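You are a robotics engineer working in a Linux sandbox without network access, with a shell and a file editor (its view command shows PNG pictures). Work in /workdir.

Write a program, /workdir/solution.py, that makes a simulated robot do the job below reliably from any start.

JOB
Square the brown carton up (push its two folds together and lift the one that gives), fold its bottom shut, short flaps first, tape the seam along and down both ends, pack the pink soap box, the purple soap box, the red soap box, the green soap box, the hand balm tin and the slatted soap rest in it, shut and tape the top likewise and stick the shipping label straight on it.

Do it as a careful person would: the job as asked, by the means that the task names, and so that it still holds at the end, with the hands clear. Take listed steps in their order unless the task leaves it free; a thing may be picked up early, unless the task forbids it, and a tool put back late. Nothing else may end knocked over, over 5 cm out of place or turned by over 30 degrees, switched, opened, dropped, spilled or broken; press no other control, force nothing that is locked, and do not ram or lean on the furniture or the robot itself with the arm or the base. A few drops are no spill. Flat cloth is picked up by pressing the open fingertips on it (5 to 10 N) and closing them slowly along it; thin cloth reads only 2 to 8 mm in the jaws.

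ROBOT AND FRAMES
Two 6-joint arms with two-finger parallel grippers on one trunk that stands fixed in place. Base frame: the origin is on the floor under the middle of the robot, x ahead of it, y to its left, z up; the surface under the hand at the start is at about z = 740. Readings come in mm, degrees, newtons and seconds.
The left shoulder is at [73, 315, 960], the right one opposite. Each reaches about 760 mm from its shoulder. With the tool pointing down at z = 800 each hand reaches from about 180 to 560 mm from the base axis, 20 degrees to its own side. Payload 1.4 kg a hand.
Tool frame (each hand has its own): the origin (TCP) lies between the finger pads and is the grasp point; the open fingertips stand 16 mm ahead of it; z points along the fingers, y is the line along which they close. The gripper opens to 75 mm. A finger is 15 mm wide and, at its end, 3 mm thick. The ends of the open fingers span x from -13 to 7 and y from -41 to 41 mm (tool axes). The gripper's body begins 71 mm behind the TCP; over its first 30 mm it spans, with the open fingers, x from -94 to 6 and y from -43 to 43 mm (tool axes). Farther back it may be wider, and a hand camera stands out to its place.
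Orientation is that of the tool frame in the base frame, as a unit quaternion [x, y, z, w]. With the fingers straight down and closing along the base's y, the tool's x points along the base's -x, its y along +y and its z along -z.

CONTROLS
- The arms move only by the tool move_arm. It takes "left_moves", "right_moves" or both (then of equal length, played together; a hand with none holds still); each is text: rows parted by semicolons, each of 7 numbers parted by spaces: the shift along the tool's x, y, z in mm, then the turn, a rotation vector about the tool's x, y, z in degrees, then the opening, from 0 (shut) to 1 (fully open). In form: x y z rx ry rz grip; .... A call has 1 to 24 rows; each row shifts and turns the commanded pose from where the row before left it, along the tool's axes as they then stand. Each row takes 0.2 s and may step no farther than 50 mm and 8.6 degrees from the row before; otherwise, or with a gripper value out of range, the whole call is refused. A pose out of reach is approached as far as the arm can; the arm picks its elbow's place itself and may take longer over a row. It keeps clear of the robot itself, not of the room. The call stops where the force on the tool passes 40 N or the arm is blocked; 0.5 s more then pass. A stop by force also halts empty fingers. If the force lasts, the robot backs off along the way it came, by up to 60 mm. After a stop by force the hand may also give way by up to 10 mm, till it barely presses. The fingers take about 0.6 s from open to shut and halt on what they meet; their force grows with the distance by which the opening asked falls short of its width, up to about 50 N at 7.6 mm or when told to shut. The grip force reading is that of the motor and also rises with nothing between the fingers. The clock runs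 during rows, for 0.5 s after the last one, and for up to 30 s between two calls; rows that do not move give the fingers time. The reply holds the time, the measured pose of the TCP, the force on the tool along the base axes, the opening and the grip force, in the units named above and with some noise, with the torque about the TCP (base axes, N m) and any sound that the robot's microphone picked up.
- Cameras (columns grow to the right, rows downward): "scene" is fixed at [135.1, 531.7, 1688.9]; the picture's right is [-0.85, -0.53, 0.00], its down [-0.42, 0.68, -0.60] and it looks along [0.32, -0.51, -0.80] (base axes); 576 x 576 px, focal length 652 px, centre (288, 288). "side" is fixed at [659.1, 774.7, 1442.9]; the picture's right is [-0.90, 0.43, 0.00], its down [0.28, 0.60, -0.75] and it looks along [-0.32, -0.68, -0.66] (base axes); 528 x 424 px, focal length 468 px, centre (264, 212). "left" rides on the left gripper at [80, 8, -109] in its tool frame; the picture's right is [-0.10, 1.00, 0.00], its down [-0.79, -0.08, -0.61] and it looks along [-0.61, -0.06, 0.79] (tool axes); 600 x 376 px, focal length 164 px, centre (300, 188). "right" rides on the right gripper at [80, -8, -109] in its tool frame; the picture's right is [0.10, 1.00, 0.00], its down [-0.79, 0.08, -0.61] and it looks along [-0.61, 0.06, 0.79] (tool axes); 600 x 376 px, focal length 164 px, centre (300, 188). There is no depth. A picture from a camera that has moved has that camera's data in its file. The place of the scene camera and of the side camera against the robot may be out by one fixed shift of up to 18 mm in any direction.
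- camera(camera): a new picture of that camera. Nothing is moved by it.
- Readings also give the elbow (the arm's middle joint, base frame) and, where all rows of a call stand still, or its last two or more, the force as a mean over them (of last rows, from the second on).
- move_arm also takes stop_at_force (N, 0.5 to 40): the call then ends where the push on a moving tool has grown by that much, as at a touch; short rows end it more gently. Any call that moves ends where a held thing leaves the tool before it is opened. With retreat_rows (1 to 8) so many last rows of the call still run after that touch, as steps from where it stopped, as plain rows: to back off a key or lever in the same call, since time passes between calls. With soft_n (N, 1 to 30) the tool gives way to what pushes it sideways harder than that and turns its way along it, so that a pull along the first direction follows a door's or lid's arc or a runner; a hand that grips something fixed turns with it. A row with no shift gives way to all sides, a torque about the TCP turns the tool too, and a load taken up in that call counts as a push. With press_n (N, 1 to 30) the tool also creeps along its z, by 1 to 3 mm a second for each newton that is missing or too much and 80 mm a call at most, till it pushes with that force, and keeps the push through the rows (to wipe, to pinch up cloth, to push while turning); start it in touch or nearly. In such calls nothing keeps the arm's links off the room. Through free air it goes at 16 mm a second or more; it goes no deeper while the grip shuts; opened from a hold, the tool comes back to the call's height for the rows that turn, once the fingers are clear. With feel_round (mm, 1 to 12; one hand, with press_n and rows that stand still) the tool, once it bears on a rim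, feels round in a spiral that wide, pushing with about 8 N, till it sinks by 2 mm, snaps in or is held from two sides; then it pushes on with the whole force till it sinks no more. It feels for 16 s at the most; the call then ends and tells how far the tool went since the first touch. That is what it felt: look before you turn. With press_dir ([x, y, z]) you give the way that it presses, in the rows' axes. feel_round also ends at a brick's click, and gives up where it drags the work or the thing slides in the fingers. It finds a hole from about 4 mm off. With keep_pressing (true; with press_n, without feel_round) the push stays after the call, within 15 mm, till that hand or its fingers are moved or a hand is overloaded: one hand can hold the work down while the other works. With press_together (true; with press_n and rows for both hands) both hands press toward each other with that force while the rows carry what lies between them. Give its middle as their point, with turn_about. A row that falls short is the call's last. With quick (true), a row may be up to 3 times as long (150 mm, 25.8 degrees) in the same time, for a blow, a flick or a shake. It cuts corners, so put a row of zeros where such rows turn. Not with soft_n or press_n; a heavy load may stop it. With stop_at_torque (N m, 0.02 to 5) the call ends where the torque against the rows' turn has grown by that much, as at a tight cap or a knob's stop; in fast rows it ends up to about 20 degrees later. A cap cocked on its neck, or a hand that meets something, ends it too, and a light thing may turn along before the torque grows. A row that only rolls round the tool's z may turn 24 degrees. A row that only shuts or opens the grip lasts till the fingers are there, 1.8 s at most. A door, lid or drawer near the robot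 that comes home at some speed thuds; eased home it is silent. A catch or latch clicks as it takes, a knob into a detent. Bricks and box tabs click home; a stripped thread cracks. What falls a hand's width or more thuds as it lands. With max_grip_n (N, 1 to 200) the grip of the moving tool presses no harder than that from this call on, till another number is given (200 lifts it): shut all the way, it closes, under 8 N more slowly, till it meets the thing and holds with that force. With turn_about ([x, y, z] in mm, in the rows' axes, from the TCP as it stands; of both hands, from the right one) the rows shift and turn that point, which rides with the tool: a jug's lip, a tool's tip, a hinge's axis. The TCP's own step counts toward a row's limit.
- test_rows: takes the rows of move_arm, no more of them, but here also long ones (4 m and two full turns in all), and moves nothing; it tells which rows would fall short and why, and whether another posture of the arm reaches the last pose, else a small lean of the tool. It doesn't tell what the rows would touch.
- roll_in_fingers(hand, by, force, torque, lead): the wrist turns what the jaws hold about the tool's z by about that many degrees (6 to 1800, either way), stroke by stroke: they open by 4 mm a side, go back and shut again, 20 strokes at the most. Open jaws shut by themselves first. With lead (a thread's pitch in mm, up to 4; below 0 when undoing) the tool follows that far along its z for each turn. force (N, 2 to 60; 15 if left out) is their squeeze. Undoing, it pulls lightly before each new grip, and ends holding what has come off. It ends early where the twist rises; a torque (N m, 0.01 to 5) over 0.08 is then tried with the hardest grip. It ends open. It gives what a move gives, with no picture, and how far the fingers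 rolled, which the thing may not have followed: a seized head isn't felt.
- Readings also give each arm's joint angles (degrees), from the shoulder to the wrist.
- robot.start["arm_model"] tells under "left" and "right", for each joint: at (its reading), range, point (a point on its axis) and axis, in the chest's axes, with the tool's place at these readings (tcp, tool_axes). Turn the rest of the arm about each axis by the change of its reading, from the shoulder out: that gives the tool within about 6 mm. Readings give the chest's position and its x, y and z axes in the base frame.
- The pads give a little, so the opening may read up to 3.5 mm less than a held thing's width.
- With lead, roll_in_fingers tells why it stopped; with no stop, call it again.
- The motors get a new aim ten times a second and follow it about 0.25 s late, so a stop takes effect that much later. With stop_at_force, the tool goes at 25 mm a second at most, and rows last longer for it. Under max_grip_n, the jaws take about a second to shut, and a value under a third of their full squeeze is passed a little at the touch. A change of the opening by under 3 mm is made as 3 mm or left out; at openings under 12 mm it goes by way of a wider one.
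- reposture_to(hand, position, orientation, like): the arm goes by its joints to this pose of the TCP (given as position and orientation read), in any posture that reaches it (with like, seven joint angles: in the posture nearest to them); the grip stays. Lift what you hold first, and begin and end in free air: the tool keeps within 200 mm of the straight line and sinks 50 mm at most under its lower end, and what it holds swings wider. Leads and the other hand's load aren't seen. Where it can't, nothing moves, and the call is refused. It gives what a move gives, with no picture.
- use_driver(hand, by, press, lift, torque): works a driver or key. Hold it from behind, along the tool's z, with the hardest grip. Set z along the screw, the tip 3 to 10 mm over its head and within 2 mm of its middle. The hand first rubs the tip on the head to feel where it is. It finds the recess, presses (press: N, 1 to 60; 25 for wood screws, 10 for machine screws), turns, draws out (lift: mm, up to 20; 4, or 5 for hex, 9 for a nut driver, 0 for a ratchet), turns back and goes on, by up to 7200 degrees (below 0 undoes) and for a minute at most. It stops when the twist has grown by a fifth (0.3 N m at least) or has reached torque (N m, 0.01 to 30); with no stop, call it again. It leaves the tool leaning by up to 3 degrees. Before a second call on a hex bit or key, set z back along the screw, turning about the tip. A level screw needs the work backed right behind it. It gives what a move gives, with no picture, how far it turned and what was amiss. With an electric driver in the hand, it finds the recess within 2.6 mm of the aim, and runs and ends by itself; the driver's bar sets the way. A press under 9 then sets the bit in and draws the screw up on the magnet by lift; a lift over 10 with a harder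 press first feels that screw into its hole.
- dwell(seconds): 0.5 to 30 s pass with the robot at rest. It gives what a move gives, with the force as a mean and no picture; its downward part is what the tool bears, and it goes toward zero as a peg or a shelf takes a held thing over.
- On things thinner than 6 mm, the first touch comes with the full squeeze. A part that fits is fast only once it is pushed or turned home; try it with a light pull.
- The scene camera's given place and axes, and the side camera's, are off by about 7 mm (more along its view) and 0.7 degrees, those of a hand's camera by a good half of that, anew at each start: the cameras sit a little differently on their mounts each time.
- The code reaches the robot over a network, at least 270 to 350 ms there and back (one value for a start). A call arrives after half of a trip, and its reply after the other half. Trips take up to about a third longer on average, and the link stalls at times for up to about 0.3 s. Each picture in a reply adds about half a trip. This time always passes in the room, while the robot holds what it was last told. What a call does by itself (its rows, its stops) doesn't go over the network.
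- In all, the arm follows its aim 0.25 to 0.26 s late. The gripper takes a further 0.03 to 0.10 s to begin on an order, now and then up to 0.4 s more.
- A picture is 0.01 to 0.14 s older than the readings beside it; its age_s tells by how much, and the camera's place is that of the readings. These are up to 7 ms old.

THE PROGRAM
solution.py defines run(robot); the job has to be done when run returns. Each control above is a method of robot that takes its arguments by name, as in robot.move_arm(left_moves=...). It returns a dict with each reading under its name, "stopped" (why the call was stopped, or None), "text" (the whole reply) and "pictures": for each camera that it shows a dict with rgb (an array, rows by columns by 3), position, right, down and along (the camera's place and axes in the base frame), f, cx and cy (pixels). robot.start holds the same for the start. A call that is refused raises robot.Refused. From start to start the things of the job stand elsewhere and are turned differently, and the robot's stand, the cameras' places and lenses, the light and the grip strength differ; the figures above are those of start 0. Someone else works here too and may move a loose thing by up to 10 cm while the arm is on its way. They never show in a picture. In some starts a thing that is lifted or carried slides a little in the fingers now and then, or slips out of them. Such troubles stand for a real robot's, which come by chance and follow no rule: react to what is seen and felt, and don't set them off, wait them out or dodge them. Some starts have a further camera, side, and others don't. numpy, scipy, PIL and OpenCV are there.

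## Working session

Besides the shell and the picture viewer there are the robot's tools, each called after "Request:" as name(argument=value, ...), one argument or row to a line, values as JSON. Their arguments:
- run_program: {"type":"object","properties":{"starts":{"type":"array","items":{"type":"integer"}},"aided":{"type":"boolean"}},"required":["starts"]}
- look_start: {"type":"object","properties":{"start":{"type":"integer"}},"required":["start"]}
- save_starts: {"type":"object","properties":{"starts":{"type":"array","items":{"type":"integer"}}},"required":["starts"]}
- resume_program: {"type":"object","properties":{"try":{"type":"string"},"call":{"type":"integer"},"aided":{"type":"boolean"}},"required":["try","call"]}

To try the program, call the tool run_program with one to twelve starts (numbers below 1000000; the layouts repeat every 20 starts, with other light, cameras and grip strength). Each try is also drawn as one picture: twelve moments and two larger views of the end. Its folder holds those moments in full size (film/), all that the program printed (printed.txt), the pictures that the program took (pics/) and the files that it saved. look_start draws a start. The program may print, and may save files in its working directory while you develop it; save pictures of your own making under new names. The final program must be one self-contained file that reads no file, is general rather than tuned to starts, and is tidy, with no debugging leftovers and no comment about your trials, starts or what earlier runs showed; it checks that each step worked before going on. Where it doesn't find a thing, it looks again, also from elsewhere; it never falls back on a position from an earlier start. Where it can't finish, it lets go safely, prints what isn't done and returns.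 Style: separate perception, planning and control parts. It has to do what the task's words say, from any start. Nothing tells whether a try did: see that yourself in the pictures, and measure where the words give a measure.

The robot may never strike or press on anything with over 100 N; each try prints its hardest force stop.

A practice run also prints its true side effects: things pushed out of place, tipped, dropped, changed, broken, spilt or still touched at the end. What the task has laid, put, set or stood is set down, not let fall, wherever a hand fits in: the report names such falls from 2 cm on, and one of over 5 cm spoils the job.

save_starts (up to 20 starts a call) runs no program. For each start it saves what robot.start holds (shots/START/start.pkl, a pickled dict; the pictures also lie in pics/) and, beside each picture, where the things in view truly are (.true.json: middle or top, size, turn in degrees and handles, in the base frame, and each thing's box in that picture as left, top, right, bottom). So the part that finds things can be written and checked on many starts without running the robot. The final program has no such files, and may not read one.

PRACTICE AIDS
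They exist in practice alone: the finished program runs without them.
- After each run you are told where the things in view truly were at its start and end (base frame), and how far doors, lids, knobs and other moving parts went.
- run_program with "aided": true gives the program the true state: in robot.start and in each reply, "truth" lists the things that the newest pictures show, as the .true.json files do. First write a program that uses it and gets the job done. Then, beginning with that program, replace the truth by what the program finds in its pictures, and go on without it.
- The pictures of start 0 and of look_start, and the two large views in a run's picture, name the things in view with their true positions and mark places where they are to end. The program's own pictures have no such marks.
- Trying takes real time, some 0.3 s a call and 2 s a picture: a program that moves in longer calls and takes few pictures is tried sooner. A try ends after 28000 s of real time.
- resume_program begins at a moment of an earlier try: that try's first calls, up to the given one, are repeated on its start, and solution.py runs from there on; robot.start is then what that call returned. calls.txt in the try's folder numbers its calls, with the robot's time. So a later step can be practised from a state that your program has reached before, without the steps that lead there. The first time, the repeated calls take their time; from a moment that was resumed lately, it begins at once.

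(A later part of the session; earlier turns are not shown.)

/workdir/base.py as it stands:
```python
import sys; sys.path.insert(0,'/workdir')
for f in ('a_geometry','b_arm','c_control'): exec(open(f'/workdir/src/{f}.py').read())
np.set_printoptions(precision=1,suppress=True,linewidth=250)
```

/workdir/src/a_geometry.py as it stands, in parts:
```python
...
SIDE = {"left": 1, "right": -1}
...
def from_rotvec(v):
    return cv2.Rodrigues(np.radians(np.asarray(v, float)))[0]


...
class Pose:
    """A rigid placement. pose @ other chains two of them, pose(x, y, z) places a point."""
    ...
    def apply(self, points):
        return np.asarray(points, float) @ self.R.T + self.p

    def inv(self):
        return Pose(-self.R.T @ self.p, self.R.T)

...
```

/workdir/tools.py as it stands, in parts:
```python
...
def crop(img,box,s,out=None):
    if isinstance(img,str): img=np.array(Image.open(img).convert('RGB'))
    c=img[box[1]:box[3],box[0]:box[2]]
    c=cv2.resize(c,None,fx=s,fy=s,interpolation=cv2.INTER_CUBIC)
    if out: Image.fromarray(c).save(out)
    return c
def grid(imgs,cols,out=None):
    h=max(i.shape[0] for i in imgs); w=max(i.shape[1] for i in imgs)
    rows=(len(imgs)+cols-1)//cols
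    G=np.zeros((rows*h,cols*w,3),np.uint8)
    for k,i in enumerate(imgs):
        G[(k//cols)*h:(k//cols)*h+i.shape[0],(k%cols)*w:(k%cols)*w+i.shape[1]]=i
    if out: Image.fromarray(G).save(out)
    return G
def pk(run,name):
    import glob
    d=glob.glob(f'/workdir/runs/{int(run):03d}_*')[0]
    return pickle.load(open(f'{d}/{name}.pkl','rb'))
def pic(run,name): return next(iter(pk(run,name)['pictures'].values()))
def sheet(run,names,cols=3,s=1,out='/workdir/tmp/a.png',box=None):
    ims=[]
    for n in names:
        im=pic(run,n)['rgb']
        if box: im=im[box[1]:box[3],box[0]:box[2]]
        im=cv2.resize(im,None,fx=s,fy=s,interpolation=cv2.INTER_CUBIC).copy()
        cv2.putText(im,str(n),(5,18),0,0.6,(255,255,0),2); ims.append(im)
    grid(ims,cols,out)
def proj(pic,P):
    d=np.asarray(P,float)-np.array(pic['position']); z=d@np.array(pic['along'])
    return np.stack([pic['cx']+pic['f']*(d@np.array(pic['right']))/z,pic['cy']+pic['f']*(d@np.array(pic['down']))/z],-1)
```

```bash
cd /workdir && cat > tmp/pnp.py <<'E'
exec(open('/workdir/base.py').read())
from tools import *
def campose(pc): return Pose(pc['position'],np.c_[pc['right'],pc['down'],pc['along']])
for name,h,uv,W in (('l0','left',[(446,99),(370,229),(122,101),(57,251),(18,356)],[(126.5,77),(46.5,77),(46.5,-77),(-46.5,-77),(-126.5,-77)]),
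                  ('r0','right',[(47,515-416),(108,643-416),(353,542-416),(406,688-416),(440,797-416)],[(126.5,77),(46.5,77),(46.5,-77),(-46.5,-77),(-126.5,-77)])):
    d=pk(18,name); pc=d['pictures'][h]; st=d['state']; T=Pose(st[h+'_position'],Rotation.from_quat(st[h+'_orientation']).as_matrix())
    uv=np.array(uv)/1.6+[150,40]; s=SIDE[h]
    W=np.array([(a,0,b) for a,b in W]); 
    def f(x): return (proj(pc,Pose(x[:3],from_rotvec(x[3:])).apply(W))-uv).ravel()
    r=least_squares(f,[388,-51+s*114,823,0,0,0]); P=Pose(r.x[:3],from_rotvec(r.x[3:])); print(name,r.x,np.abs(r.fun).max())
    I=P.inv()@T
    for sg in(1,-1): print('  tip',I(-13,sg*31,16),I(7,sg*31,16),'base',I(-94,sg*40,-55))
    print('  cam in tool',(T.inv()@campose(pc)).p,pc['f'])
E
python3 tmp/pnp.py
```

```text
l0 [380.6  57.5 830.8   3.2   1.8   2. ] 2.3243863721099842
  tip [29.6 -2.7 39.2] [44.3  6.6 29.5] base [-54.5  22.6 102.3]
  tip [ -3.7  -5.  -13. ] [ 11.1   4.3 -22.8] base [-97.4  19.6  34.8]
  cam in tool [  79.3    8.2 -110. ] 164.0
r0 [ 376.5 -161.7  831.4   -2.5   -1.7   -0.1] 1.698130449406051
  tip [  1.7   1.6 -20.2] [ 16.9  -8.4 -28.6] base [-96.6 -19.2  19.8]
  tip [30.3 -1.4 34.7] [ 45.5 -11.3  26.3] base [-59.6 -23.1  90.6]
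  cam in tool [  80.5   -7.2 -110.7] 164.0
```

```bash
cd /workdir && ls && wc -l src/* exp.py
```

```text
__pycache__
base.py
dry.py
exp.py
kin.py
lg
mk
old
pics
runs
shots
solution.py
src
start0
tmp
tools.py
   90 src/a_geometry.py
  110 src/b_arm.py
   81 src/c_control.py
   39 src/y_dev.py
   35 exp.py
  355 total
```

```bash
cd /workdir && cat src/a_geometry.py src/b_arm.py src/c_control.py src/y_dev.py
```

```text
import numpy as np
import cv2
from scipy import ndimage
from scipy.optimize import least_squares
from scipy.spatial.transform import Rotation

# --------------------------------------------------------------------------------------
# Geometry (mm, degrees, newtons; base frame unless said otherwise)
# --------------------------------------------------------------------------------------
X, Y, Z = np.eye(3)
SIDE = {"left": 1, "right": -1}
HANDS = tuple(SIDE)


def vec(*v):
    return np.array(v, float)


def unit(v):
    return np.asarray(v, float) / np.linalg.norm(v)


def sin(deg):
    return np.sin(np.radians(deg))


def cos(deg):
    return np.cos(np.radians(deg))


def wrap(deg, period=360.0):
    return (deg + period / 2) % period - period / 2


def rot(axis, deg):
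    return cv2.Rodrigues(unit(axis) * np.radians(deg))[0]


def rotvec(R):
    return np.degrees(Rotation.from_matrix(R).as_rotvec())


def from_rotvec(v):
    return cv2.Rodrigues(np.radians(np.asarray(v, float)))[0]


def heading(v):
    return np.degrees(np.arctan2(v[1], v[0]))


DOWN = np.diag([-1.0, 1.0, -1.0])


class Pose:
    """A rigid placement. pose @ other chains two of them, pose(x, y, z) places a point."""

    def __init__(self, p=(0, 0, 0), R=None):
        self.p = np.array(p, float)
        self.R = np.eye(3) if R is None else np.array(R, float)

    def __matmul__(self, other):
        return Pose(self.p + self.R @ other.p, self.R @ other.R)

    def __call__(self, *point):
        return self.apply(vec(*point))

    def apply(self, points):
        return np.asarray(points, float) @ self.R.T + self.p

    def inv(self):
        return Pose(-self.R.T @ self.p, self.R.T)

    def shifted(self, by):
        return Pose(self.p + by, self.R)

    def turned(self, R, about):
        return Pose(about + R @ (self.p - about), R @ self.R)

    def toward(self, other, part):
        turn = from_rotvec(rotvec(self.R.T @ other.R) * part)
        return Pose(self.p + (other.p - self.p) * part, self.R @ turn)

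    @property
    def yaw(self):
        return heading(self.R[:, 0])


def upright(p, yaw):
    return Pose(p, rot(Z, yaw))


# --------------------------------------------------------------------------------------
# The arms' build
# --------------------------------------------------------------------------------------
UPPER_ARM, FOREARM, FOREARM_RISE, WRIST_LINK = 264.0, 245.0, 60.0, 74.0
TCP_FROM_WRIST = vec(44, 0, 166)
FINGERTIP = 16.0
FULL_OPENING = 75.0
# azimuth, shoulder, elbow, wrist pitch, wrist swing, roll
JOINT_LOW = vec(-140, -88, 2, -86, -88, -118)
JOINT_HIGH = vec(140, 118, 175, 86, 88, 118)
JOINT_STIFFNESS = vec(300, 300, 300, 15, 14, 11)
TOOL_AT_ZERO = np.array([[0, 0, 1], [0, 1, 0], [-1, 0, 0]], float)


def arm_base(hand):
    return vec(60, 300 * SIDE[hand], 960)


def joints_for(hand, pose):
    """The joint angles that give this tool pose, or None beyond the arm's length."""
    wrist = pose.apply(-TCP_FROM_WRIST) - arm_base(hand)
    azimuth = heading(wrist)
    R = rot(Z, -azimuth) @ pose.R
    swing = np.degrees(np.arcsin(np.clip(R[1, 2], -1, 1)))
    pitch = heading((R[0, 2], -R[2, 2]))
    out = np.hypot(*wrist[:2]) - 20 - WRIST_LINK * cos(pitch)
    up = wrist[2] + WRIST_LINK * sin(pitch)
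    fore, span = np.hypot(FOREARM, FOREARM_RISE), np.hypot(out, up)
    if not 40 < span < UPPER_ARM + fore - 3:
        return None
    bend = np.arccos((UPPER_ARM ** 2 + span ** 2 - fore ** 2) / (2 * UPPER_ARM * span))
    upper = heading((out, up)) + np.degrees(bend)
    lower = heading((out - UPPER_ARM * cos(upper), up - UPPER_ARM * sin(upper)))
    lower -= heading((FOREARM, FOREARM_RISE))
    roll = heading(((rot(Y, pitch) @ rot(Z, swing) @ TOOL_AT_ZERO).T @ R)[:, 0])
    return vec(azimuth, 90 - upper, upper - lower, pitch + lower, swing, roll)


def arm_chain(hand, q):
    """The tool pose, and a point and the direction of each joint's axis."""
    frame = Pose(arm_base(hand))
    links = ((vec(0, 0, 0), Z, q[0]), (vec(20, 0, 0), Y, q[1] - 90), (vec(UPPER_ARM, 0, 0), Y, q[2]),
             (vec(FOREARM, 0, FOREARM_RISE), Y, q[3]), (vec(WRIST_LINK, 0, 0), Z, q[4]),
             (vec(0, 0, 0), X, q[5]))
    points, axes = [], []
    for offset, axis, angle in links:
        frame = frame @ Pose(offset, rot(axis, angle))
        points.append(frame.p)
        axes.append(frame.R @ axis)
    return frame @ Pose(R=TOOL_AT_ZERO) @ Pose(TCP_FROM_WRIST), np.array(points), np.array(axes)


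def joint_margin(hand, pose):
    """Degrees left to the nearest joint stop; below zero where the pose is out of reach."""
    q = joints_for(hand, pose)
    return -99.0 if q is None else min((q - JOINT_LOW).min(), (JOINT_HIGH - q).min())


def under_load(hand, pose, force, at=None):
    """What to command so that the soft arm rests at pose while it exerts force at a point."""
    q = joints_for(hand, pose)
    if q is None:
        return pose
    _, points, axes = arm_chain(hand, q)
    at = pose(0, 0, FINGERTIP) if at is None else at
    torque = np.cross(axes, at - points) @ np.asarray(force, float) / 1000
    return arm_chain(hand, q + np.degrees(torque / JOINT_STIFFNESS))[0]


def tip_pose(point, R):
    """The tool pose that puts the middle between the fingertips at this point."""
    return Pose(point - FINGERTIP * R[:, 2], R)


def hand_balls(opening):
    """Balls (x, y, z, radius) in the tool frame that cover a hand with its camera."""
    balls = [(80, 0, -109, 24), (45, 0, -109, 9), (15, 0, -109, 9), (-44, 0, -120, 33), (-44, 0, -160, 36)]
    balls += [(x, y, -86, 18) for x in (-79, -56, -32, -9) for y in (-28, 0, 28)]
    for side in (1, -1):
        for x, y, z, r in ((2, 1.5, 13, 3), (-7, 1.5, 13, 3), (1, 3, 0, 6), (-11, 3, 0, 6), (-2, 6, -20, 9),
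                           (-22, 6, -20, 9), (-5, 11, -44, 13), (-32, 11, -44, 13), (-8, 12, -62, 13),
                           (-45, 12, -62, 13), (-82, 10, -64, 12)):
            balls.append((x, side * (opening / 2 + y), z, r))
    return np.array(balls, float)


def arm_balls(hand, pose, opening):
    """Balls in the base frame that cover the hand, the wrist and the forearm."""
    balls = hand_balls(opening)
    balls[:, :3] = pose.apply(balls[:, :3])
    q = joints_for(hand, pose)
    if q is None:
        return balls
    _, points, axes = arm_chain(hand, q)
    wrist = [(*(points[4] + 58 * axes[4]), 42), (*points[3], 48), (*points[2], 55)]
    fore = [(*(points[2] + (points[3] - points[2]) * part), 42) for part in (0.25, 0.5, 0.75)]
    return np.vstack([balls, wrist, fore])


def box_gap(balls, centre, size):
    """The least distance between the balls and a box; centre is the box's pose."""
    beyond = np.abs(centre.inv().apply(balls[:, :3])) - np.asarray(size) / 2
    distance = np.linalg.norm(np.maximum(beyond, 0), axis=1) + np.minimum(beyond.max(axis=1), 0)
    return (distance - balls[:, 3]).min()


def ball_gap(a, b):
    return (np.linalg.norm(a[:, None, :3] - b[None, :, :3], axis=2) - a[:, None, 3] - b[None, :, 3]).min()


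# --------------------------------------------------------------------------------------
# Control
# --------------------------------------------------------------------------------------
class Trouble(Exception):
    """A step didn't work."""


class Arms:
    """Moves the hands through poses in the base frame and keeps their readings."""

    def __init__(self, robot):
        self.robot = robot
        self.reading = robot.start
        self.aim = {hand: self.pose(hand) for hand in HANDS}
        self.opening = {hand: min(self.width(hand), FULL_OPENING) for hand in HANDS}

    def pose(self, hand):
        turn = Rotation.from_quat(self.reading[hand + "_orientation"])
        return Pose(self.reading[hand + "_position"], turn.as_matrix())

    def tip(self, hand):
        return self.pose(hand)(0, 0, FINGERTIP)

    def force(self, hand):
        return vec(*self.reading[hand + "_ft_force"])

    def width(self, hand):
        return self.reading[hand + "_gripper_width"]

    def move(self, ways, openings=None, step=40.0, turn=8.0, **options):
        """Leads each hand through its list of poses, in time with the other. False if it was stopped."""
        ways = {hand: [way] if isinstance(way, Pose) else list(way) for hand, way in ways.items()}
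        self.opening.update(openings or {})
        rows = {hand: [] for hand in ways}
        last = {hand: self.aim[hand] for hand in ways}
        for goals in zip(*ways.values()):
            legs = [(hand, last[hand], goal) for hand, goal in zip(ways, goals)]
            count = max(max(np.linalg.norm(b.p - a.p) / step, np.linalg.norm(rotvec(a.R.T @ b.R)) / turn)
                        for _, a, b in legs)
            count = max(1, int(np.ceil(count - 1e-6)))
            for hand, a, b in legs:
                rows[hand] += [a.toward(b, (i + 1) / count) for i in range(count)]
                last[hand] = b
        for first in range(0, len(next(iter(rows.values()))), 24):
            moves = {hand + "_moves": self._rows(hand, rows[hand][first:first + 24]) for hand in ways}
            self._take(self.robot.move_arm(**moves, **options))
            if self.reading["stopped"] or "out of reach" in self.reading["text"]:
                self.resync(*ways)
                return False
        return True

    def go(self, hand, way, opening=None, **options):
        return self.move({hand: way}, None if opening is None else {hand: opening}, **options)

    def grip(self, hand, opening, **options):
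        self.go(hand, self.aim[hand], opening, **options)
        return self.width(hand)

    def dwell(self, seconds):
        self._take(self.robot.dwell(seconds=seconds))

    def resync(self, *hands):
        """Takes where the hands are for what they were told: true after a stop and in free air."""
        for hand in hands:
            self.aim[hand] = self.pose(hand)

    def picture(self, camera):
        return self.robot.camera(camera=camera)["pictures"][camera]

    def _take(self, reading):
        self.reading = reading

    def _rows(self, hand, poses):
        rows = []
        for pose in poses:
            leg = self.aim[hand].inv() @ pose
            rows.append(" ".join(f"{v:.4f}" for v in (*leg.p, *rotvec(leg.R), self.opening[hand] / FULL_OPENING)))
            self.aim[hand] = pose
        return ";".join(rows)


import pickle, time, traceback
np.set_printoptions(precision=1,suppress=True,linewidth=250)
LOG=None
def log(*a):
    global LOG
    if LOG is None: LOG=open('log.txt','w')
    print(*a,file=LOG,flush=True)
class DevArms(Arms):
    n=0; verbose=True; truth=None; npic=0
    def __init__(s,robot):
        super().__init__(robot); s.truth={t['name']:t for t in robot.start.get('truth',[])}; s.all=dict(s.truth)
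    def _take(s,r):
        s.reading=r; s.n+=1
        with open('rec.pkl','ab') as f: pickle.dump(dict(n=s.n,aim={h:(s.aim[h].p,s.aim[h].R) for h in HANDS},**{k:v for k,v in r.items() if k not in('pictures','truth')}),f)
        extra=[l for l in r['text'].split('\n') if not l.startswith(('time_s','left_','right_','chest','stops so far','left joints','right joints'))]
        if s.verbose:
            for h in s.moved: s.show(h)
        if extra: log(f'   TEXT[{s.n}]',[e[:200] for e in extra])
    moved=HANDS
    def show(s,h,tag=''):
        P=s.pose(h); A=s.aim[h]
        log(f"[{s.n}]{tag} {h[0]} t={s.reading['time_s']} p={P.p} e={P.p-A.p} r={rotvec(P.R@A.R.T)} F={s.force(h)} w={s.width(h)}")
    def move(s,ways,*a,**k):
        s.moved=list(ways)
        for h,w in ways.items():
            for P in ([w] if isinstance(w,Pose) else w):
                if joint_margin(h,P)<0: log('   !!UNREACHABLE',h,P.p,joints_for(h,P))
        return super().move(ways,*a,**k)
    def dwell(s,t): s.moved=HANDS; super().dwell(t)
    def picture(s,c,name=None):
        r=s.robot.camera(camera=c); s.n+=1; s.npic+=1
        s.truth={t['name']:t for t in r.get('truth',[])}; s.all.update(s.truth)
        name=name or f'p{s.n:03d}_{c}'
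        pickle.dump(dict(r,state={k:v for k,v in s.reading.items() if k not in('pictures','truth')}),open(name+'.pkl','wb'))
        return r['pictures'][c]
    def see(s,name=None,c='scene'):
        s.picture(c,name); T=s.truth
        log(f'   [{s.n}] carton',name or '',' '.join((''.join(w[0] for w in k[13:].split()).upper() or 'pose')+'='+str(round(v['now']) if 'now' in v else (v.get('centre'),v.get('yaw'),v.get('tilt'))) for k,v in sorted(T.items()) if 'carton' in k and 'inside' not in k))
```

```bash
cd /workdir && cat exp.py && cat runs/014_start3/solution.py | sed -n '/^def run/,$p' && cat tools.py && ls runs && cat shots/3/pics/000_scene.true.json | head -c 3500
```

```text
def hold_R(h,c,p):
    s=SIDE[h]; u=vec(cos(p),0,-sin(p)); z=u*sin(c)-s*Y*cos(c); y=-np.cross(Y,u)*s
    return np.c_[np.cross(y,z),y,z]
def quarter(b,C0,ext0,goal,yaw1,at=(10,15),c=32,F=20,W=60):
    """C0: level pose at the middle of the walls; ext0=(far,near,down,up) extents"""
    far,near,down,up=ext0
    def C(t,clear):
        th=90*t; low=far*sin(th)+down*cos(th)
        xy=C0.p[:2]+(vec(*goal)-C0.p[:2])*t
        return Pose((*xy,740+low+clear),rot(Z,C0.yaw+(yaw1-C0.yaw)*t)@rot(Y,th))
    p0={}
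    def H(h,C,out,F=0):
        s=SIDE[h]; R=C.R@hold_R(h,c,p0[h]); pt=C(at[0],s*(113.7+out),at[1])
        P=Pose(pt-R@vec(-8,0,16),R)
        return under_load(h,P,-s*F*C.R[:,1],pt)
    for h in HANDS:
        o=[]
        for p0[h] in range(10,60,3): o.append((min(joint_margin(h,P) for P in [H(h,C0,25),H(h,C0,0,F),H(h,C(.7,15),0,F),H(h,C(1,15),0,F),H(h,C(1,0),50)]),p0[h]))
        log(h,max(o)); p0[h]=max(o)[1]
    def both(L,**k): return b.move({h:[f(h) for f in L] for h in HANDS},**k)
    both([lambda h:H(h,C0,45).shifted(Z*90)],openings={'left':W,'right':W})
    both([lambda h:H(h,C0,25)]); b.resync(*HANDS)
    both([lambda h:H(h,C0,0),lambda h:H(h,C0,0,F)],step=10); b.see('q0')
    both([lambda h:H(h,C(0,15),0,F)],step=5); b.see('qa'); b.dwell(1)
    both([lambda h:H(h,C(0,35),0,F),lambda h:H(h,C(0,15),0,F)],step=5); b.dwell(1); b.see()
    both([(lambda h,t=t:H(h,C(t,15),0,F)) for t in np.linspace(0,.15,3)],step=15,turn=5); b.see('qb')
    both([(lambda h,t=t:H(h,C(t,15),0,F)) for t in np.linspace(.15,.5,5)],step=15,turn=5); b.see('q1')
    both([(lambda h,t=t:H(h,C(t,15),0,F)) for t in np.linspace(.5,1,7)],step=15,turn=5); b.see('q2')
    both([lambda h:H(h,C(1,1),0,F)],step=7); b.see('q3')
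    both([lambda h:H(h,C(1,1),3),lambda h:H(h,C(1,1),25)],step=8); b.see('q4')
    both([lambda h:H(h,C(1,1),40)]); b.see('q5')
def run(robot):
    b=DevArms(robot)
    b.go('right',tip_pose(vec(389,-230,980),DOWN))
    quarter(b,upright((389,-54,823.5),0),(131,131,83.5,83.5),(380,-20),0)
def run(robot):
    b=DevArms(robot)
    C=upright((388,60,740),2); Q=C.R; W=50
    off={'left':vec(0,0,16),'right':vec(0,-W/2,16)}
    def T(h,y,z,R,F=(0,0,0)): return under_load(h,Pose(C(0,y,z)-R@off[h],R),Q@vec(*F),C(0,y,z))
    L=lambda *a:T('left',*a); Rt=lambda *a:T('right',*a)
    tip=lambda h:C.inv().apply(b.pose(h).apply(off[h]))
    lean=lambda a: Q@rot(X,a)@DOWN
    Rl,Rr=lean(-15),lean(18)
    b.move({'left':[L(120,100,Rl),L(120,15,Rl)],'right':[Rt(-282,100,Rr),Rt(-282,15,Rr)]},{'left':0,'right':W})
    b.go('left',L(120,-10,Rl),stop_at_force=4); zl=tip('left')[2]
    b.go('right',Rt(-282,-10,Rr),stop_at_force=4); zr=tip('right')[2]
    def tips(): log('   tips',[tip(h)-[0,0,z] for h,z in(('left',zl),('right',zr))],b.force('left'),b.force('right'),b.width('right'))
    b.move({'left':L(120,zl+3,Rl),'right':Rt(-282,zr+5,Rr)}); b.resync(*HANDS); b.verbose=False
    b.move({'left':L(105,zl+3,Rl),'right':Rt(-285,zr+5,Rr)}); tips()
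    Rl=lean(-30); hl,hr=3,5
    b.move({'left':[L(105,zl+hl,Rl),L(101,zl+hl,Rl)],'right':[Rt(-283,zr+hr,Rr),Rt(-280,zr+hr,Rr)]}); tips()
    for F,dz in ((10,0),(20,0),(28,0),(28,15),(28,30)):
        b.move({'left':L(102-F*.25,zl+hl,Rl,[0,-F,0]),'right':Rt(-278+F*.25,zr+hr+dz,Rr,[0,F,F*dz/380])},step=8); tips(); b.see()
    y0=-115
    for phi,F in ((20,10),(30,5),(45,3),(60,3)):
        b.move({'left':L(101-F*.25,zl+hl,Rl,[0,-F,0]),'right':Rt(y0-160*cos(phi),zr+hr+160*sin(phi)-phi/5,Rr,[0,F,0])},step=10); tips()
        b.see(f's{phi}')
    F=2
    for phi,sh in ((60,0),(70,50),(80,100),(92,100)):
        b.move({'left':L(101-sh,zl+14,Rl,[0,-F,0]),'right':Rt(y0-sh-160*cos(phi),zr+hr+160*sin(phi)-14,Rr,[0,F,0 if phi<90 else -5])},step=10); tips()
        b.see(f't{phi}')
    b.go('left',[L(101-sh+50,zl+25,Rl),L(101-sh+150,120,lean(-20))],step=20); tips(); b.see('w')
    V=lambda p,F=(0,0,0):Rt(y0-sh-160*cos(p),zr+hr+160*sin(p)-14,Rr,F)
    for p in (105,120,130,140):
        b.go('right',V(p,(0,0,-4)),step=10); tips(); b.see(f'v{p}')
    b.go('right',[V(p).shifted(vec(0,0,6)) for p in (130,120,110,100,90)]+[V(90).shifted(vec(0,0,60))],step=15); b.see('e0'); b.dwell(5); b.see('e1')
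import pickle, json, numpy as np, cv2
from PIL import Image
def load(n): return pickle.load(open(f'/workdir/shots/{n}/start.pkl','rb'))
def truth(n):
    d={}
    import glob
    for f in glob.glob(f'/workdir/shots/{n}/pics/*.true.json'):
        for t in json.load(open(f))['things']: d[t['name']]=t
    return d
def crop(img,box,s,out=None):
    if isinstance(img,str): img=np.array(Image.open(img).convert('RGB'))
    c=img[box[1]:box[3],box[0]:box[2]]
    c=cv2.resize(c,None,fx=s,fy=s,interpolation=cv2.INTER_CUBIC)
    if out: Image.fromarray(c).save(out)
    return c
def grid(imgs,cols,out=None):
    h=max(i.shape[0] for i in imgs); w=max(i.shape[1] for i in imgs)
    rows=(len(imgs)+cols-1)//cols
    G=np.zeros((rows*h,cols*w,3),np.uint8)
    for k,i in enumerate(imgs):
        G[(k//cols)*h:(k//cols)*h+i.shape[0],(k%cols)*w:(k%cols)*w+i.shape[1]]=i
    if out: Image.fromarray(G).save(out)
    return G
def pk(run,name):
    import glob
    d=glob.glob(f'/workdir/runs/{int(run):03d}_*')[0]
    return pickle.load(open(f'{d}/{name}.pkl','rb'))
def pic(run,name): return next(iter(pk(run,name)['pictures'].values()))
def sheet(run,names,cols=3,s=1,out='/workdir/tmp/a.png',box=None):
    ims=[]
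    for n in names:
        im=pic(run,n)['rgb']
        if box: im=im[box[1]:box[3],box[0]:box[2]]
        im=cv2.resize(im,None,fx=s,fy=s,interpolation=cv2.INTER_CUBIC).copy()
        cv2.putText(im,str(n),(5,18),0,0.6,(255,255,0),2); ims.append(im)
    grid(ims,cols,out)
def proj(pic,P):
    d=np.asarray(P,float)-np.array(pic['position']); z=d@np.array(pic['along'])
    return np.stack([pic['cx']+pic['f']*(d@np.array(pic['right']))/z,pic['cy']+pic['f']*(d@np.array(pic['down']))/z],-1)
002_start3
003_start3
004_start3
005_start3
006_start3
007_start3
008_start3
009_start3
010_start3
011_start3
012_start3
013_start3
014_start3
015_start3
016_start3
017_start3
018_start3
019_start3
020_start3
{"time_s": 0.0, "things": [{"name": "pink soap box", "centre": [342.0, 325.0, 766.0], "size": [54.0, 82.0, 31.0], "yaw": -79.0, "tilt": 0, "foot_top_z": [751.0, 782.0], "box": [279, 141, 317, 171]}, {"name": "brown carton inside", "top": [344.0, 58.0, 823.0], "size": [208.0, 148.0], "yaw": -88.0}, {"name": "purple soap box", "centre": [355.0, 236.0, 766.0], "size": [54.0, 82.0, 31.0], "yaw": -81.0, "tilt": 0, "foot_top_z": [751.0, 782.0], "box": [269, 167, 309, 200]}, {"name": "red soap box", "centre": [454.0, 340.0, 766.0], "size": [54.0, 82.0, 31.0], "yaw": -83.0, "tilt": 0, "foot_top_z": [751.0, 782.0], "box": [325, 149, 365, 181]}, {"name": "green soap box", "centre": [467.0, 251.0, 766.0], "size": [54.0, 82.0, 31.0], "yaw": -85.0, "tilt": 0, "foot_top_z": [751.0, 782.0], "box": [316, 176, 358, 210]}, {"name": "hand balm tin", "centre": [553.0, 356.0, 763.0], "size": [49.0, 49.0, 24.0], "yaw": -82.0, "tilt": 0, "foot_top_z": [751.0, 775.0], "box": [376, 162, 398, 184]}, {"name": "slatted soap rest", "centre": [581.0, 267.0, 760.0], "size": [90.0, 52.0, 19.0], "yaw": 8.0, "tilt":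 0, "foot_top_z": [751.0, 770.0], "box": [366, 189, 410, 219]}, {"name": "shipping label", "centre": [521.0, -464.0, 826.0], "size": [76.0, 114.0, 0.0], "yaw": -95.0, "tilt": 0, "foot_top_z": [825.0, 827.0], "box": [172, 473, 264, 559]}, {"name": "brown carton back bottom flap", "centre": [302.0, -103.0, 751.0], "handles": [[271.0, -140.0, 751.0]], "moves": "turns", "axis": [0.03, -1.0, 0.0], "pivot": [343.0, -102.0, 751.0], "now": 0.0, "shut_open": [90.0, 0.0], "box": [160, 251, 241, 349]}, {"name": "brown carton back wall", "centre": [394.0, -100.0, 751.0], "moves": "turns", "axis": [-1.0, -0.03, 0.0], "pivot": [397.0, -210.0, 749.0], "now": 178.0, "shut_open": [90.0, 0.0], "box": [197, 261, 288, 369]}, {"name": "brown carton front bottom flap", "centre": [297.0, 57.0, 742.0], "handles": [[264.0, 92.0, 742.0]], "moves": "turns", "axis": [-0.03, 1.0, 0.0], "pivot": [338.0, 58.0, 742.0], "now": 0.0, "shut_open": [90.0, 0.0], "box": [209, 200, 243, 262]}, {"name": "brown carton left bottom flap", "centre": [300.0, 87.0, 748.0], "handles": [[269.0, 60.0, 749.0]], "moves": "turns", "axis": [0.03, -1.0, 0.03], "pivot": [341.0, 88.0, 748.0], "now": 0.0, "shut_open": [90.0, 0.0], "box": [209, 199, 270, 261]}, {"name": "brown carton right wall", "centre": [395.0, -130.0, 745.0], "moves": "turns", "axis": [-1.0, -0.03, 0.0], "pivot": [392.0, -50.0, 743.0], "now": 2.0, "shut_open": [90.0, 0.0], "box": [199, 352, 245, 369]}, {"name": "order board", "centre": [460.0, 296.0, 745.0], "size": [170.0, 330.0, 11.0], "yaw": -82.0, "tilt": 0, "foot_top_z": [740.0, 751.0], "box": [263, 146, 415, 227]}, {"name": "brown carton left wall", "centre": [388.0, 90.0, 748.0], "moves": "turns", "axis": [-1.0, -0.03, 0.0], "pivot": [390.0, 10.0, 749.0], "now": 2.0, "shut_open": [90.0, 0.0], "box": [244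, 208, 310, 274]}, {"name": "brown carton back top flap", "centre": [485.0, -97.0, 751.0], "handles": [[517.0, -96.0, 751.0]], "moves": "turns", "axis": [-0.03, 1.0, 0.0], "pivot": [444.0, -98.0, 751.0], "now": 0.0, "shut_open": [90.0, 0.0], "box": [248, 276, 324, 381]}]}
```

View /workdir/start0/pics/000_scene.png

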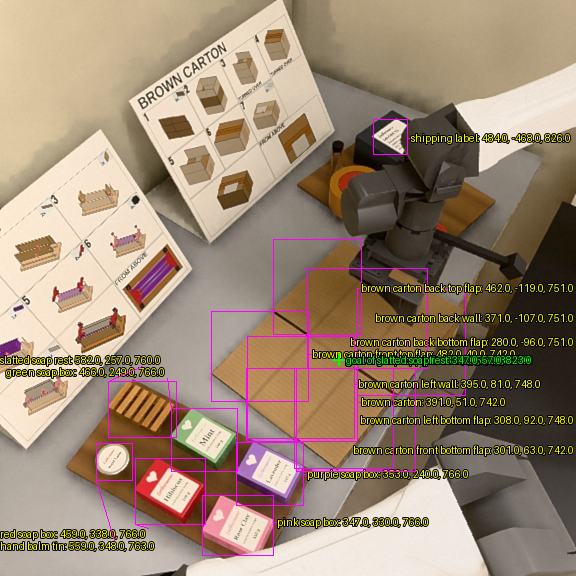

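```bash
cd /workdir && for r in runs/0*; do echo $r $(ls $r/*.pkl 2>/dev/null | xargs -n1 basename 2>/dev/null | sed 's/.pkl//' | tr '\n' ' '); done; ls tmp | head -50; grep -l "tape gun" runs/*/printed.txt runs/*/log.txt 2>/dev/null
```

```text
runs/002_start3
runs/003_start3 a1 a2 a3 a4 a5 a7
runs/004_start3 a0 a1 a2 a3 a4 a5 a6 a7 a8 a9
runs/005_start3 a0 e0 e1 e2 l0 r0 s10 s20 s30 s45 s60 s75 s90
runs/006_start3 e0 e1 s10 s20 s30 s45 s5 s60 s75 s90
runs/007_start3 s10 s15 s20 s3 s30 s6
runs/008_start3 d10 d20 d30 d40 d50 d60 l0 l1 r0 r1 s10 s15 s20 s3 s30 s6
runs/009_start3 F10_16 F10_8 F15_16 F20_16 F25_16 F25_40 l1 l2 r1 r2 rec
runs/010_start3 F10_16 F10_8 F15_16 F20_16 F25_16 F25_40 l1 l2 r1 r2 rec
runs/011_start3 F15_0 F22_0 F22_15 rec
runs/012_start3 e0 e1 r-180 r-230 rec s20 s30 s45 s60 s75 s90
runs/013_start3 back e0 e1 p011_scene rec s20 s30 s45 s60 s75 s90 v100 v110 v120 v130 v140 v50 v70 v90 w
runs/014_start3 e0 e1 p008_scene p010_scene p012_scene p014_scene p016_scene rec s20 s30 s45 s60 t60 t70 t80 t92 v105 v120 v130 v140 w
runs/015_start3 q0 q1 q2 q3 q4 q5 rec
runs/016_start3 q0 q1 q2 q3 q4 q5 qa qb rec
runs/017_start3 q0 q1 q2 q3 q4 q5 qa qb rec
runs/018_start3 l0 l1 l2 p013_scene p015_scene p017_scene p025_scene p027_scene p029_scene q0 qa qb qc r0 r1 r2 rec
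runs/019_start3 p096_scene rec
runs/020_start3 p011_scene q0 q1 q2 q3 q4 q5 qa qb rec
a.png
dry
g0.png
g1.png
g2.png
hand.py
iks.py
kp.py
lay.py
pnp.py
s1.py
top.py
runs/004_start3/log.txt
```

```bash
cd /workdir && cat runs/004_start3/log.txt | cut -c1-260 | head -40; python3 -c "
from tools import *
sheet(4,['a0','a1','a2','a3','a4','a5','a6','a7','a8','a9'],4,0.7)"
```

```text
[1]  r t=2.5 p=[ 401.7 -332.4  900.2] err=[-1.3 -0.4  0.2] rerr=[-0.2 -0.2  0.1] F=[-3.3  0.3 -0.1] w=75.0 q=[-5.3 27.  89.2 63.5 90.2 -0.3] 
[3]  r t=4.8 p=[ 402.3 -333.6  778. ] err=[-0.7 -1.6  0. ] rerr=[-0.2 -0.2 -0. ] F=[-0.4  0.   0.8] w=75.0 q=[ -5.5  38.2 101.7  39.8  90.2  -0.5] 
[4]  r t=6.2 p=[ 403.1 -333.4  777.5] err=[ 0.1 -1.4 -0.5] rerr=[-0.1 -0.2 -0.2] F=[ 3.  -1.3  2.2] w=21.8 q=[ -5.5  38.5 101.4  39.9  90.1  -0.3] 
[6]  r t=8.4 p=[ 397.4 -331.1  896.2] err=[-5.6  0.9 -3.8] rerr=[ 0.1  1.4 -0.2] F=[-1.3  1.1 -5.9] w=21.8 q=[-5.2 27.9 89.2 64.3 90.1 -0.1] 
[7] dwell l t=10.2 p=[303.6 254.3 967.4] err=[0. 0. 0.] rerr=[0. 0. 0.] F=[0.3 0.4 0.5] w=75.0 q=[  9.3   4.1 103.2  72.6  90.4   9.2] 
[7] dwell r t=10.2 p=[ 397.6 -331.1  896.2] err=[-5.4  0.9 -3.8] rerr=[ 0.1  1.4 -0.2] F=[-0.3  0.4 -4.6] w=21.8 q=[-5.2 27.9 89.2 64.3 90.1 -0.1] 
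{'name': 'red tape gun', 'centre': [492.0, -320.0, 894.0], 'size': [307.0, 125.0, 58.0], 'yaw': -4.0, 'tilt': 2, 'foot_top_z': [859.0, 929.0], 'handles': [[397.0, -331.0, 898.0]]}
[9]  r t=14.0 p=[ 328.1 -203.1  878.8] err=[-1.9 -3.1 -1.2] rerr=[-1.4  0.1 -0.3] F=[ 1.3  0.7 -4.1] w=21.8 q=[ 28.4  12.  115.2  53.5  91.2 -61.3] 
{'name': 'red tape gun', 'centre': [311.0, -117.0, 879.0], 'size': [307.0, 125.0, 58.0], 'yaw': 91.0, 'tilt': 2, 'foot_top_z': [844.0, 914.0], 'handles': [[330.0, -210.0, 880.0]]}
[11]  l t=16.1 p=[401.9 151.3 960. ] err=[1.9 1.3 0. ] rerr=[ 0.  -0.1 -0.2] F=[-3.9  2.3 -1.8] w=75.0 q=[21.1 32.3 67.5 80.1 90.  20.9] 
[12]  l t=17.7 p=[400.3  48.1 938.7] err=[ 0.3 -1.9 -1.3] rerr=[-0.2  0.  -0.2] F=[-3.8  2.8 -1.4] w=75.0 q=[33.2 45.7 50.1 84.  89.8 33. ] 
[14]  l t=21.1 p=[399.7 129.5 959. ] err=[-0.3 -0.5 -1. ] rerr=[0.2 0.6 0.1] F=[-0.8  0.3 -0.6] w=75.0 q=[ 31.5  31.6  69.   80.   89.9 -48.3] 
[15]  l t=22.5 p=[328.5  90.7 944.6] err=[-1.5  0.7 -0.4] rerr=[ 0.2  0.6 -0. ] F=[ 2.5 -1.6  0.8] w=75.0 q=[ 42.4  23.4  84.4  72.7  89.8 -37.7] 
[17]  l t=24.7 p=[327.9 149.8 889.6] err=[-2.1 -0.2 -0.4] rerr=[ 0.1 -0.3  0.4] F=[ 1.8 -0.4  1. ] w=75.0 q=[ 23.5   6.6 118.3  44.4  67.5 -54.1] 
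[19]  l t=28.1 p=[330.  150.5 899.8] err=[ 0.   0.5 -0.2] rerr=[-0.1 -0.2 -0.3] F=[ 0.6 -0.2  0.8] w=75.0 q=[ 14.2  13.3 112.   48.1  65.8  15.3] 
[21]  l t=30.3 p=[420.7 129.8 879.6] err=[ 0.7 -0.2 -0.4] rerr=[-0.3 -0.2 -0.1] F=[-3.8  1.4 -0.2] w=75.0 q=[22.7 39.8 73.7 66.2 89.7 22.6] 
```

View /workdir/tmp/a.png

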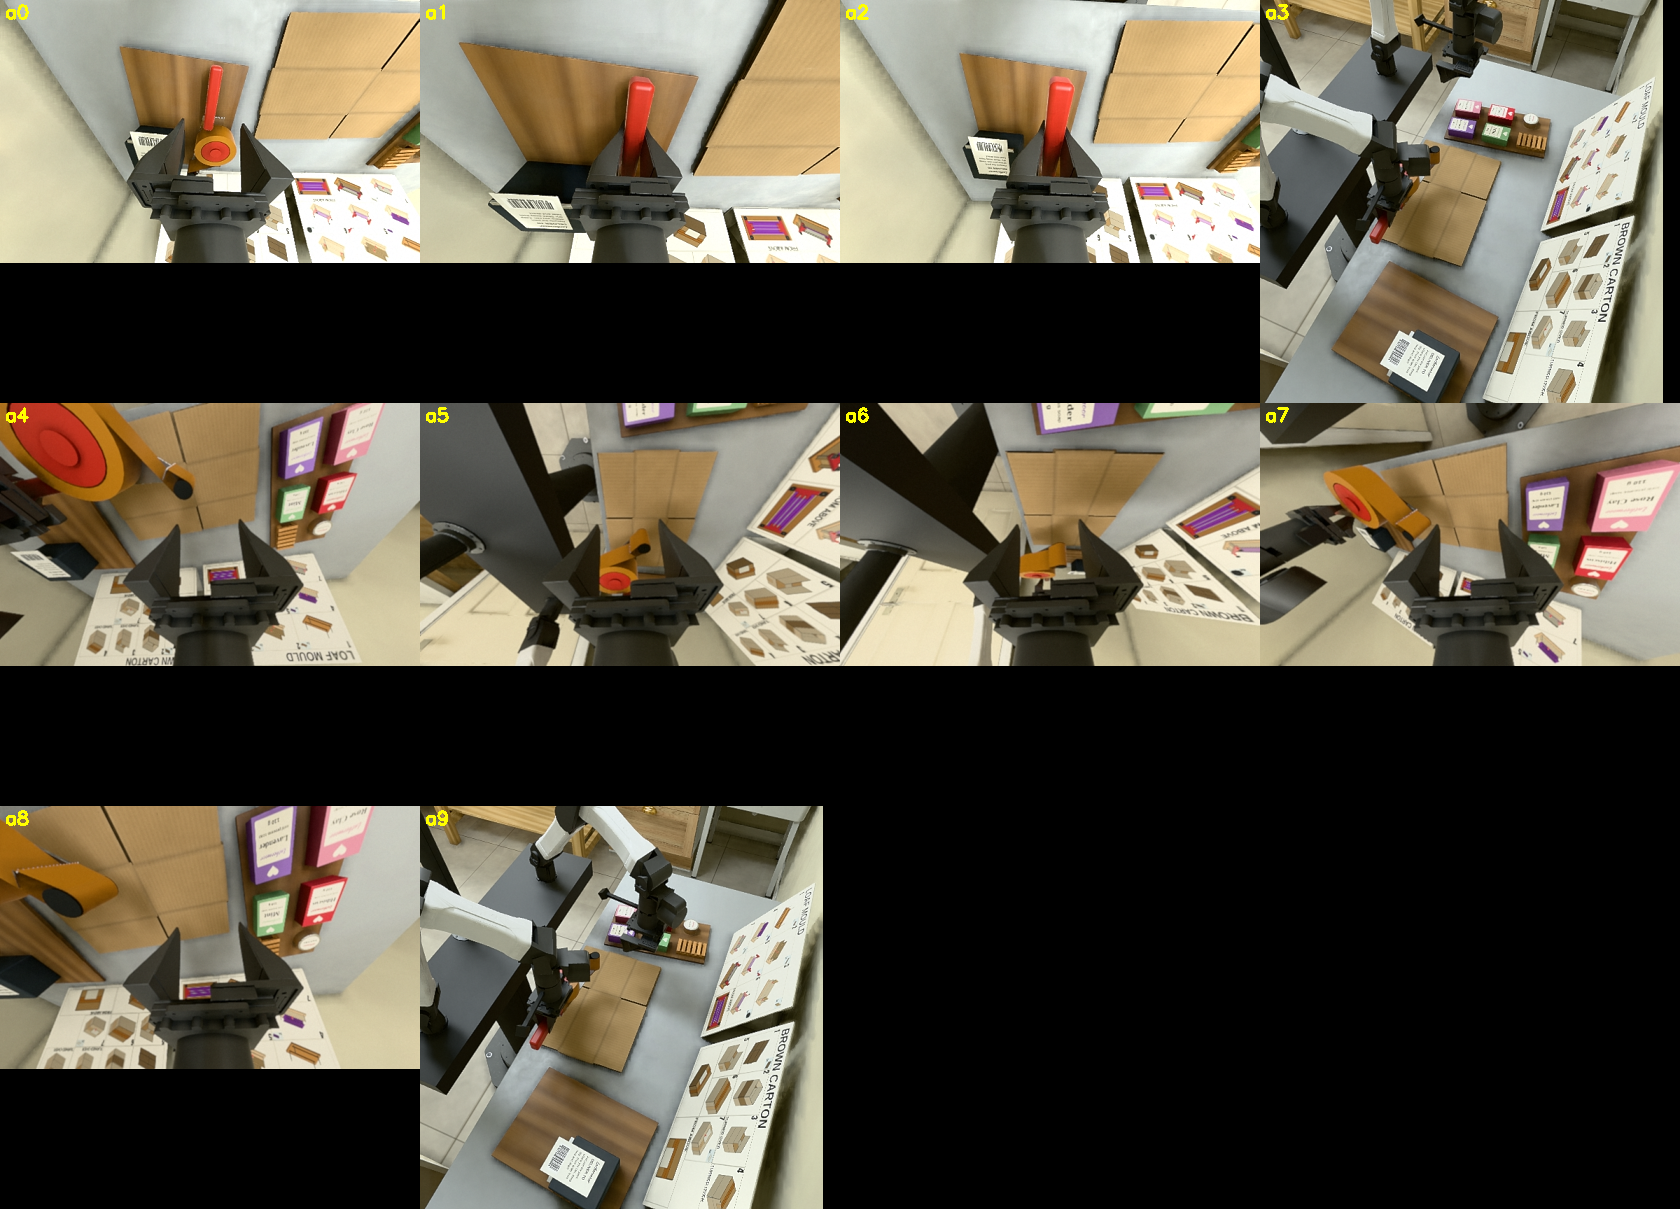

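```bash
cd /workdir && python3 -c "
from tools import *
a=crop(pic(4,'a4')['rgb'],(0,0,320,200),2.2); b=crop(pic(4,'a8')['rgb'],(0,20,240,170),2.93); c=crop(pic(4,'a7')['rgb'],(40,70,280,220),2.93); d=crop(pic(4,'a5')['rgb'],(200,150,400,280),3.4)
grid([a,b,c,d],2,'tmp/a.png')"
```

```text
(no output)
```

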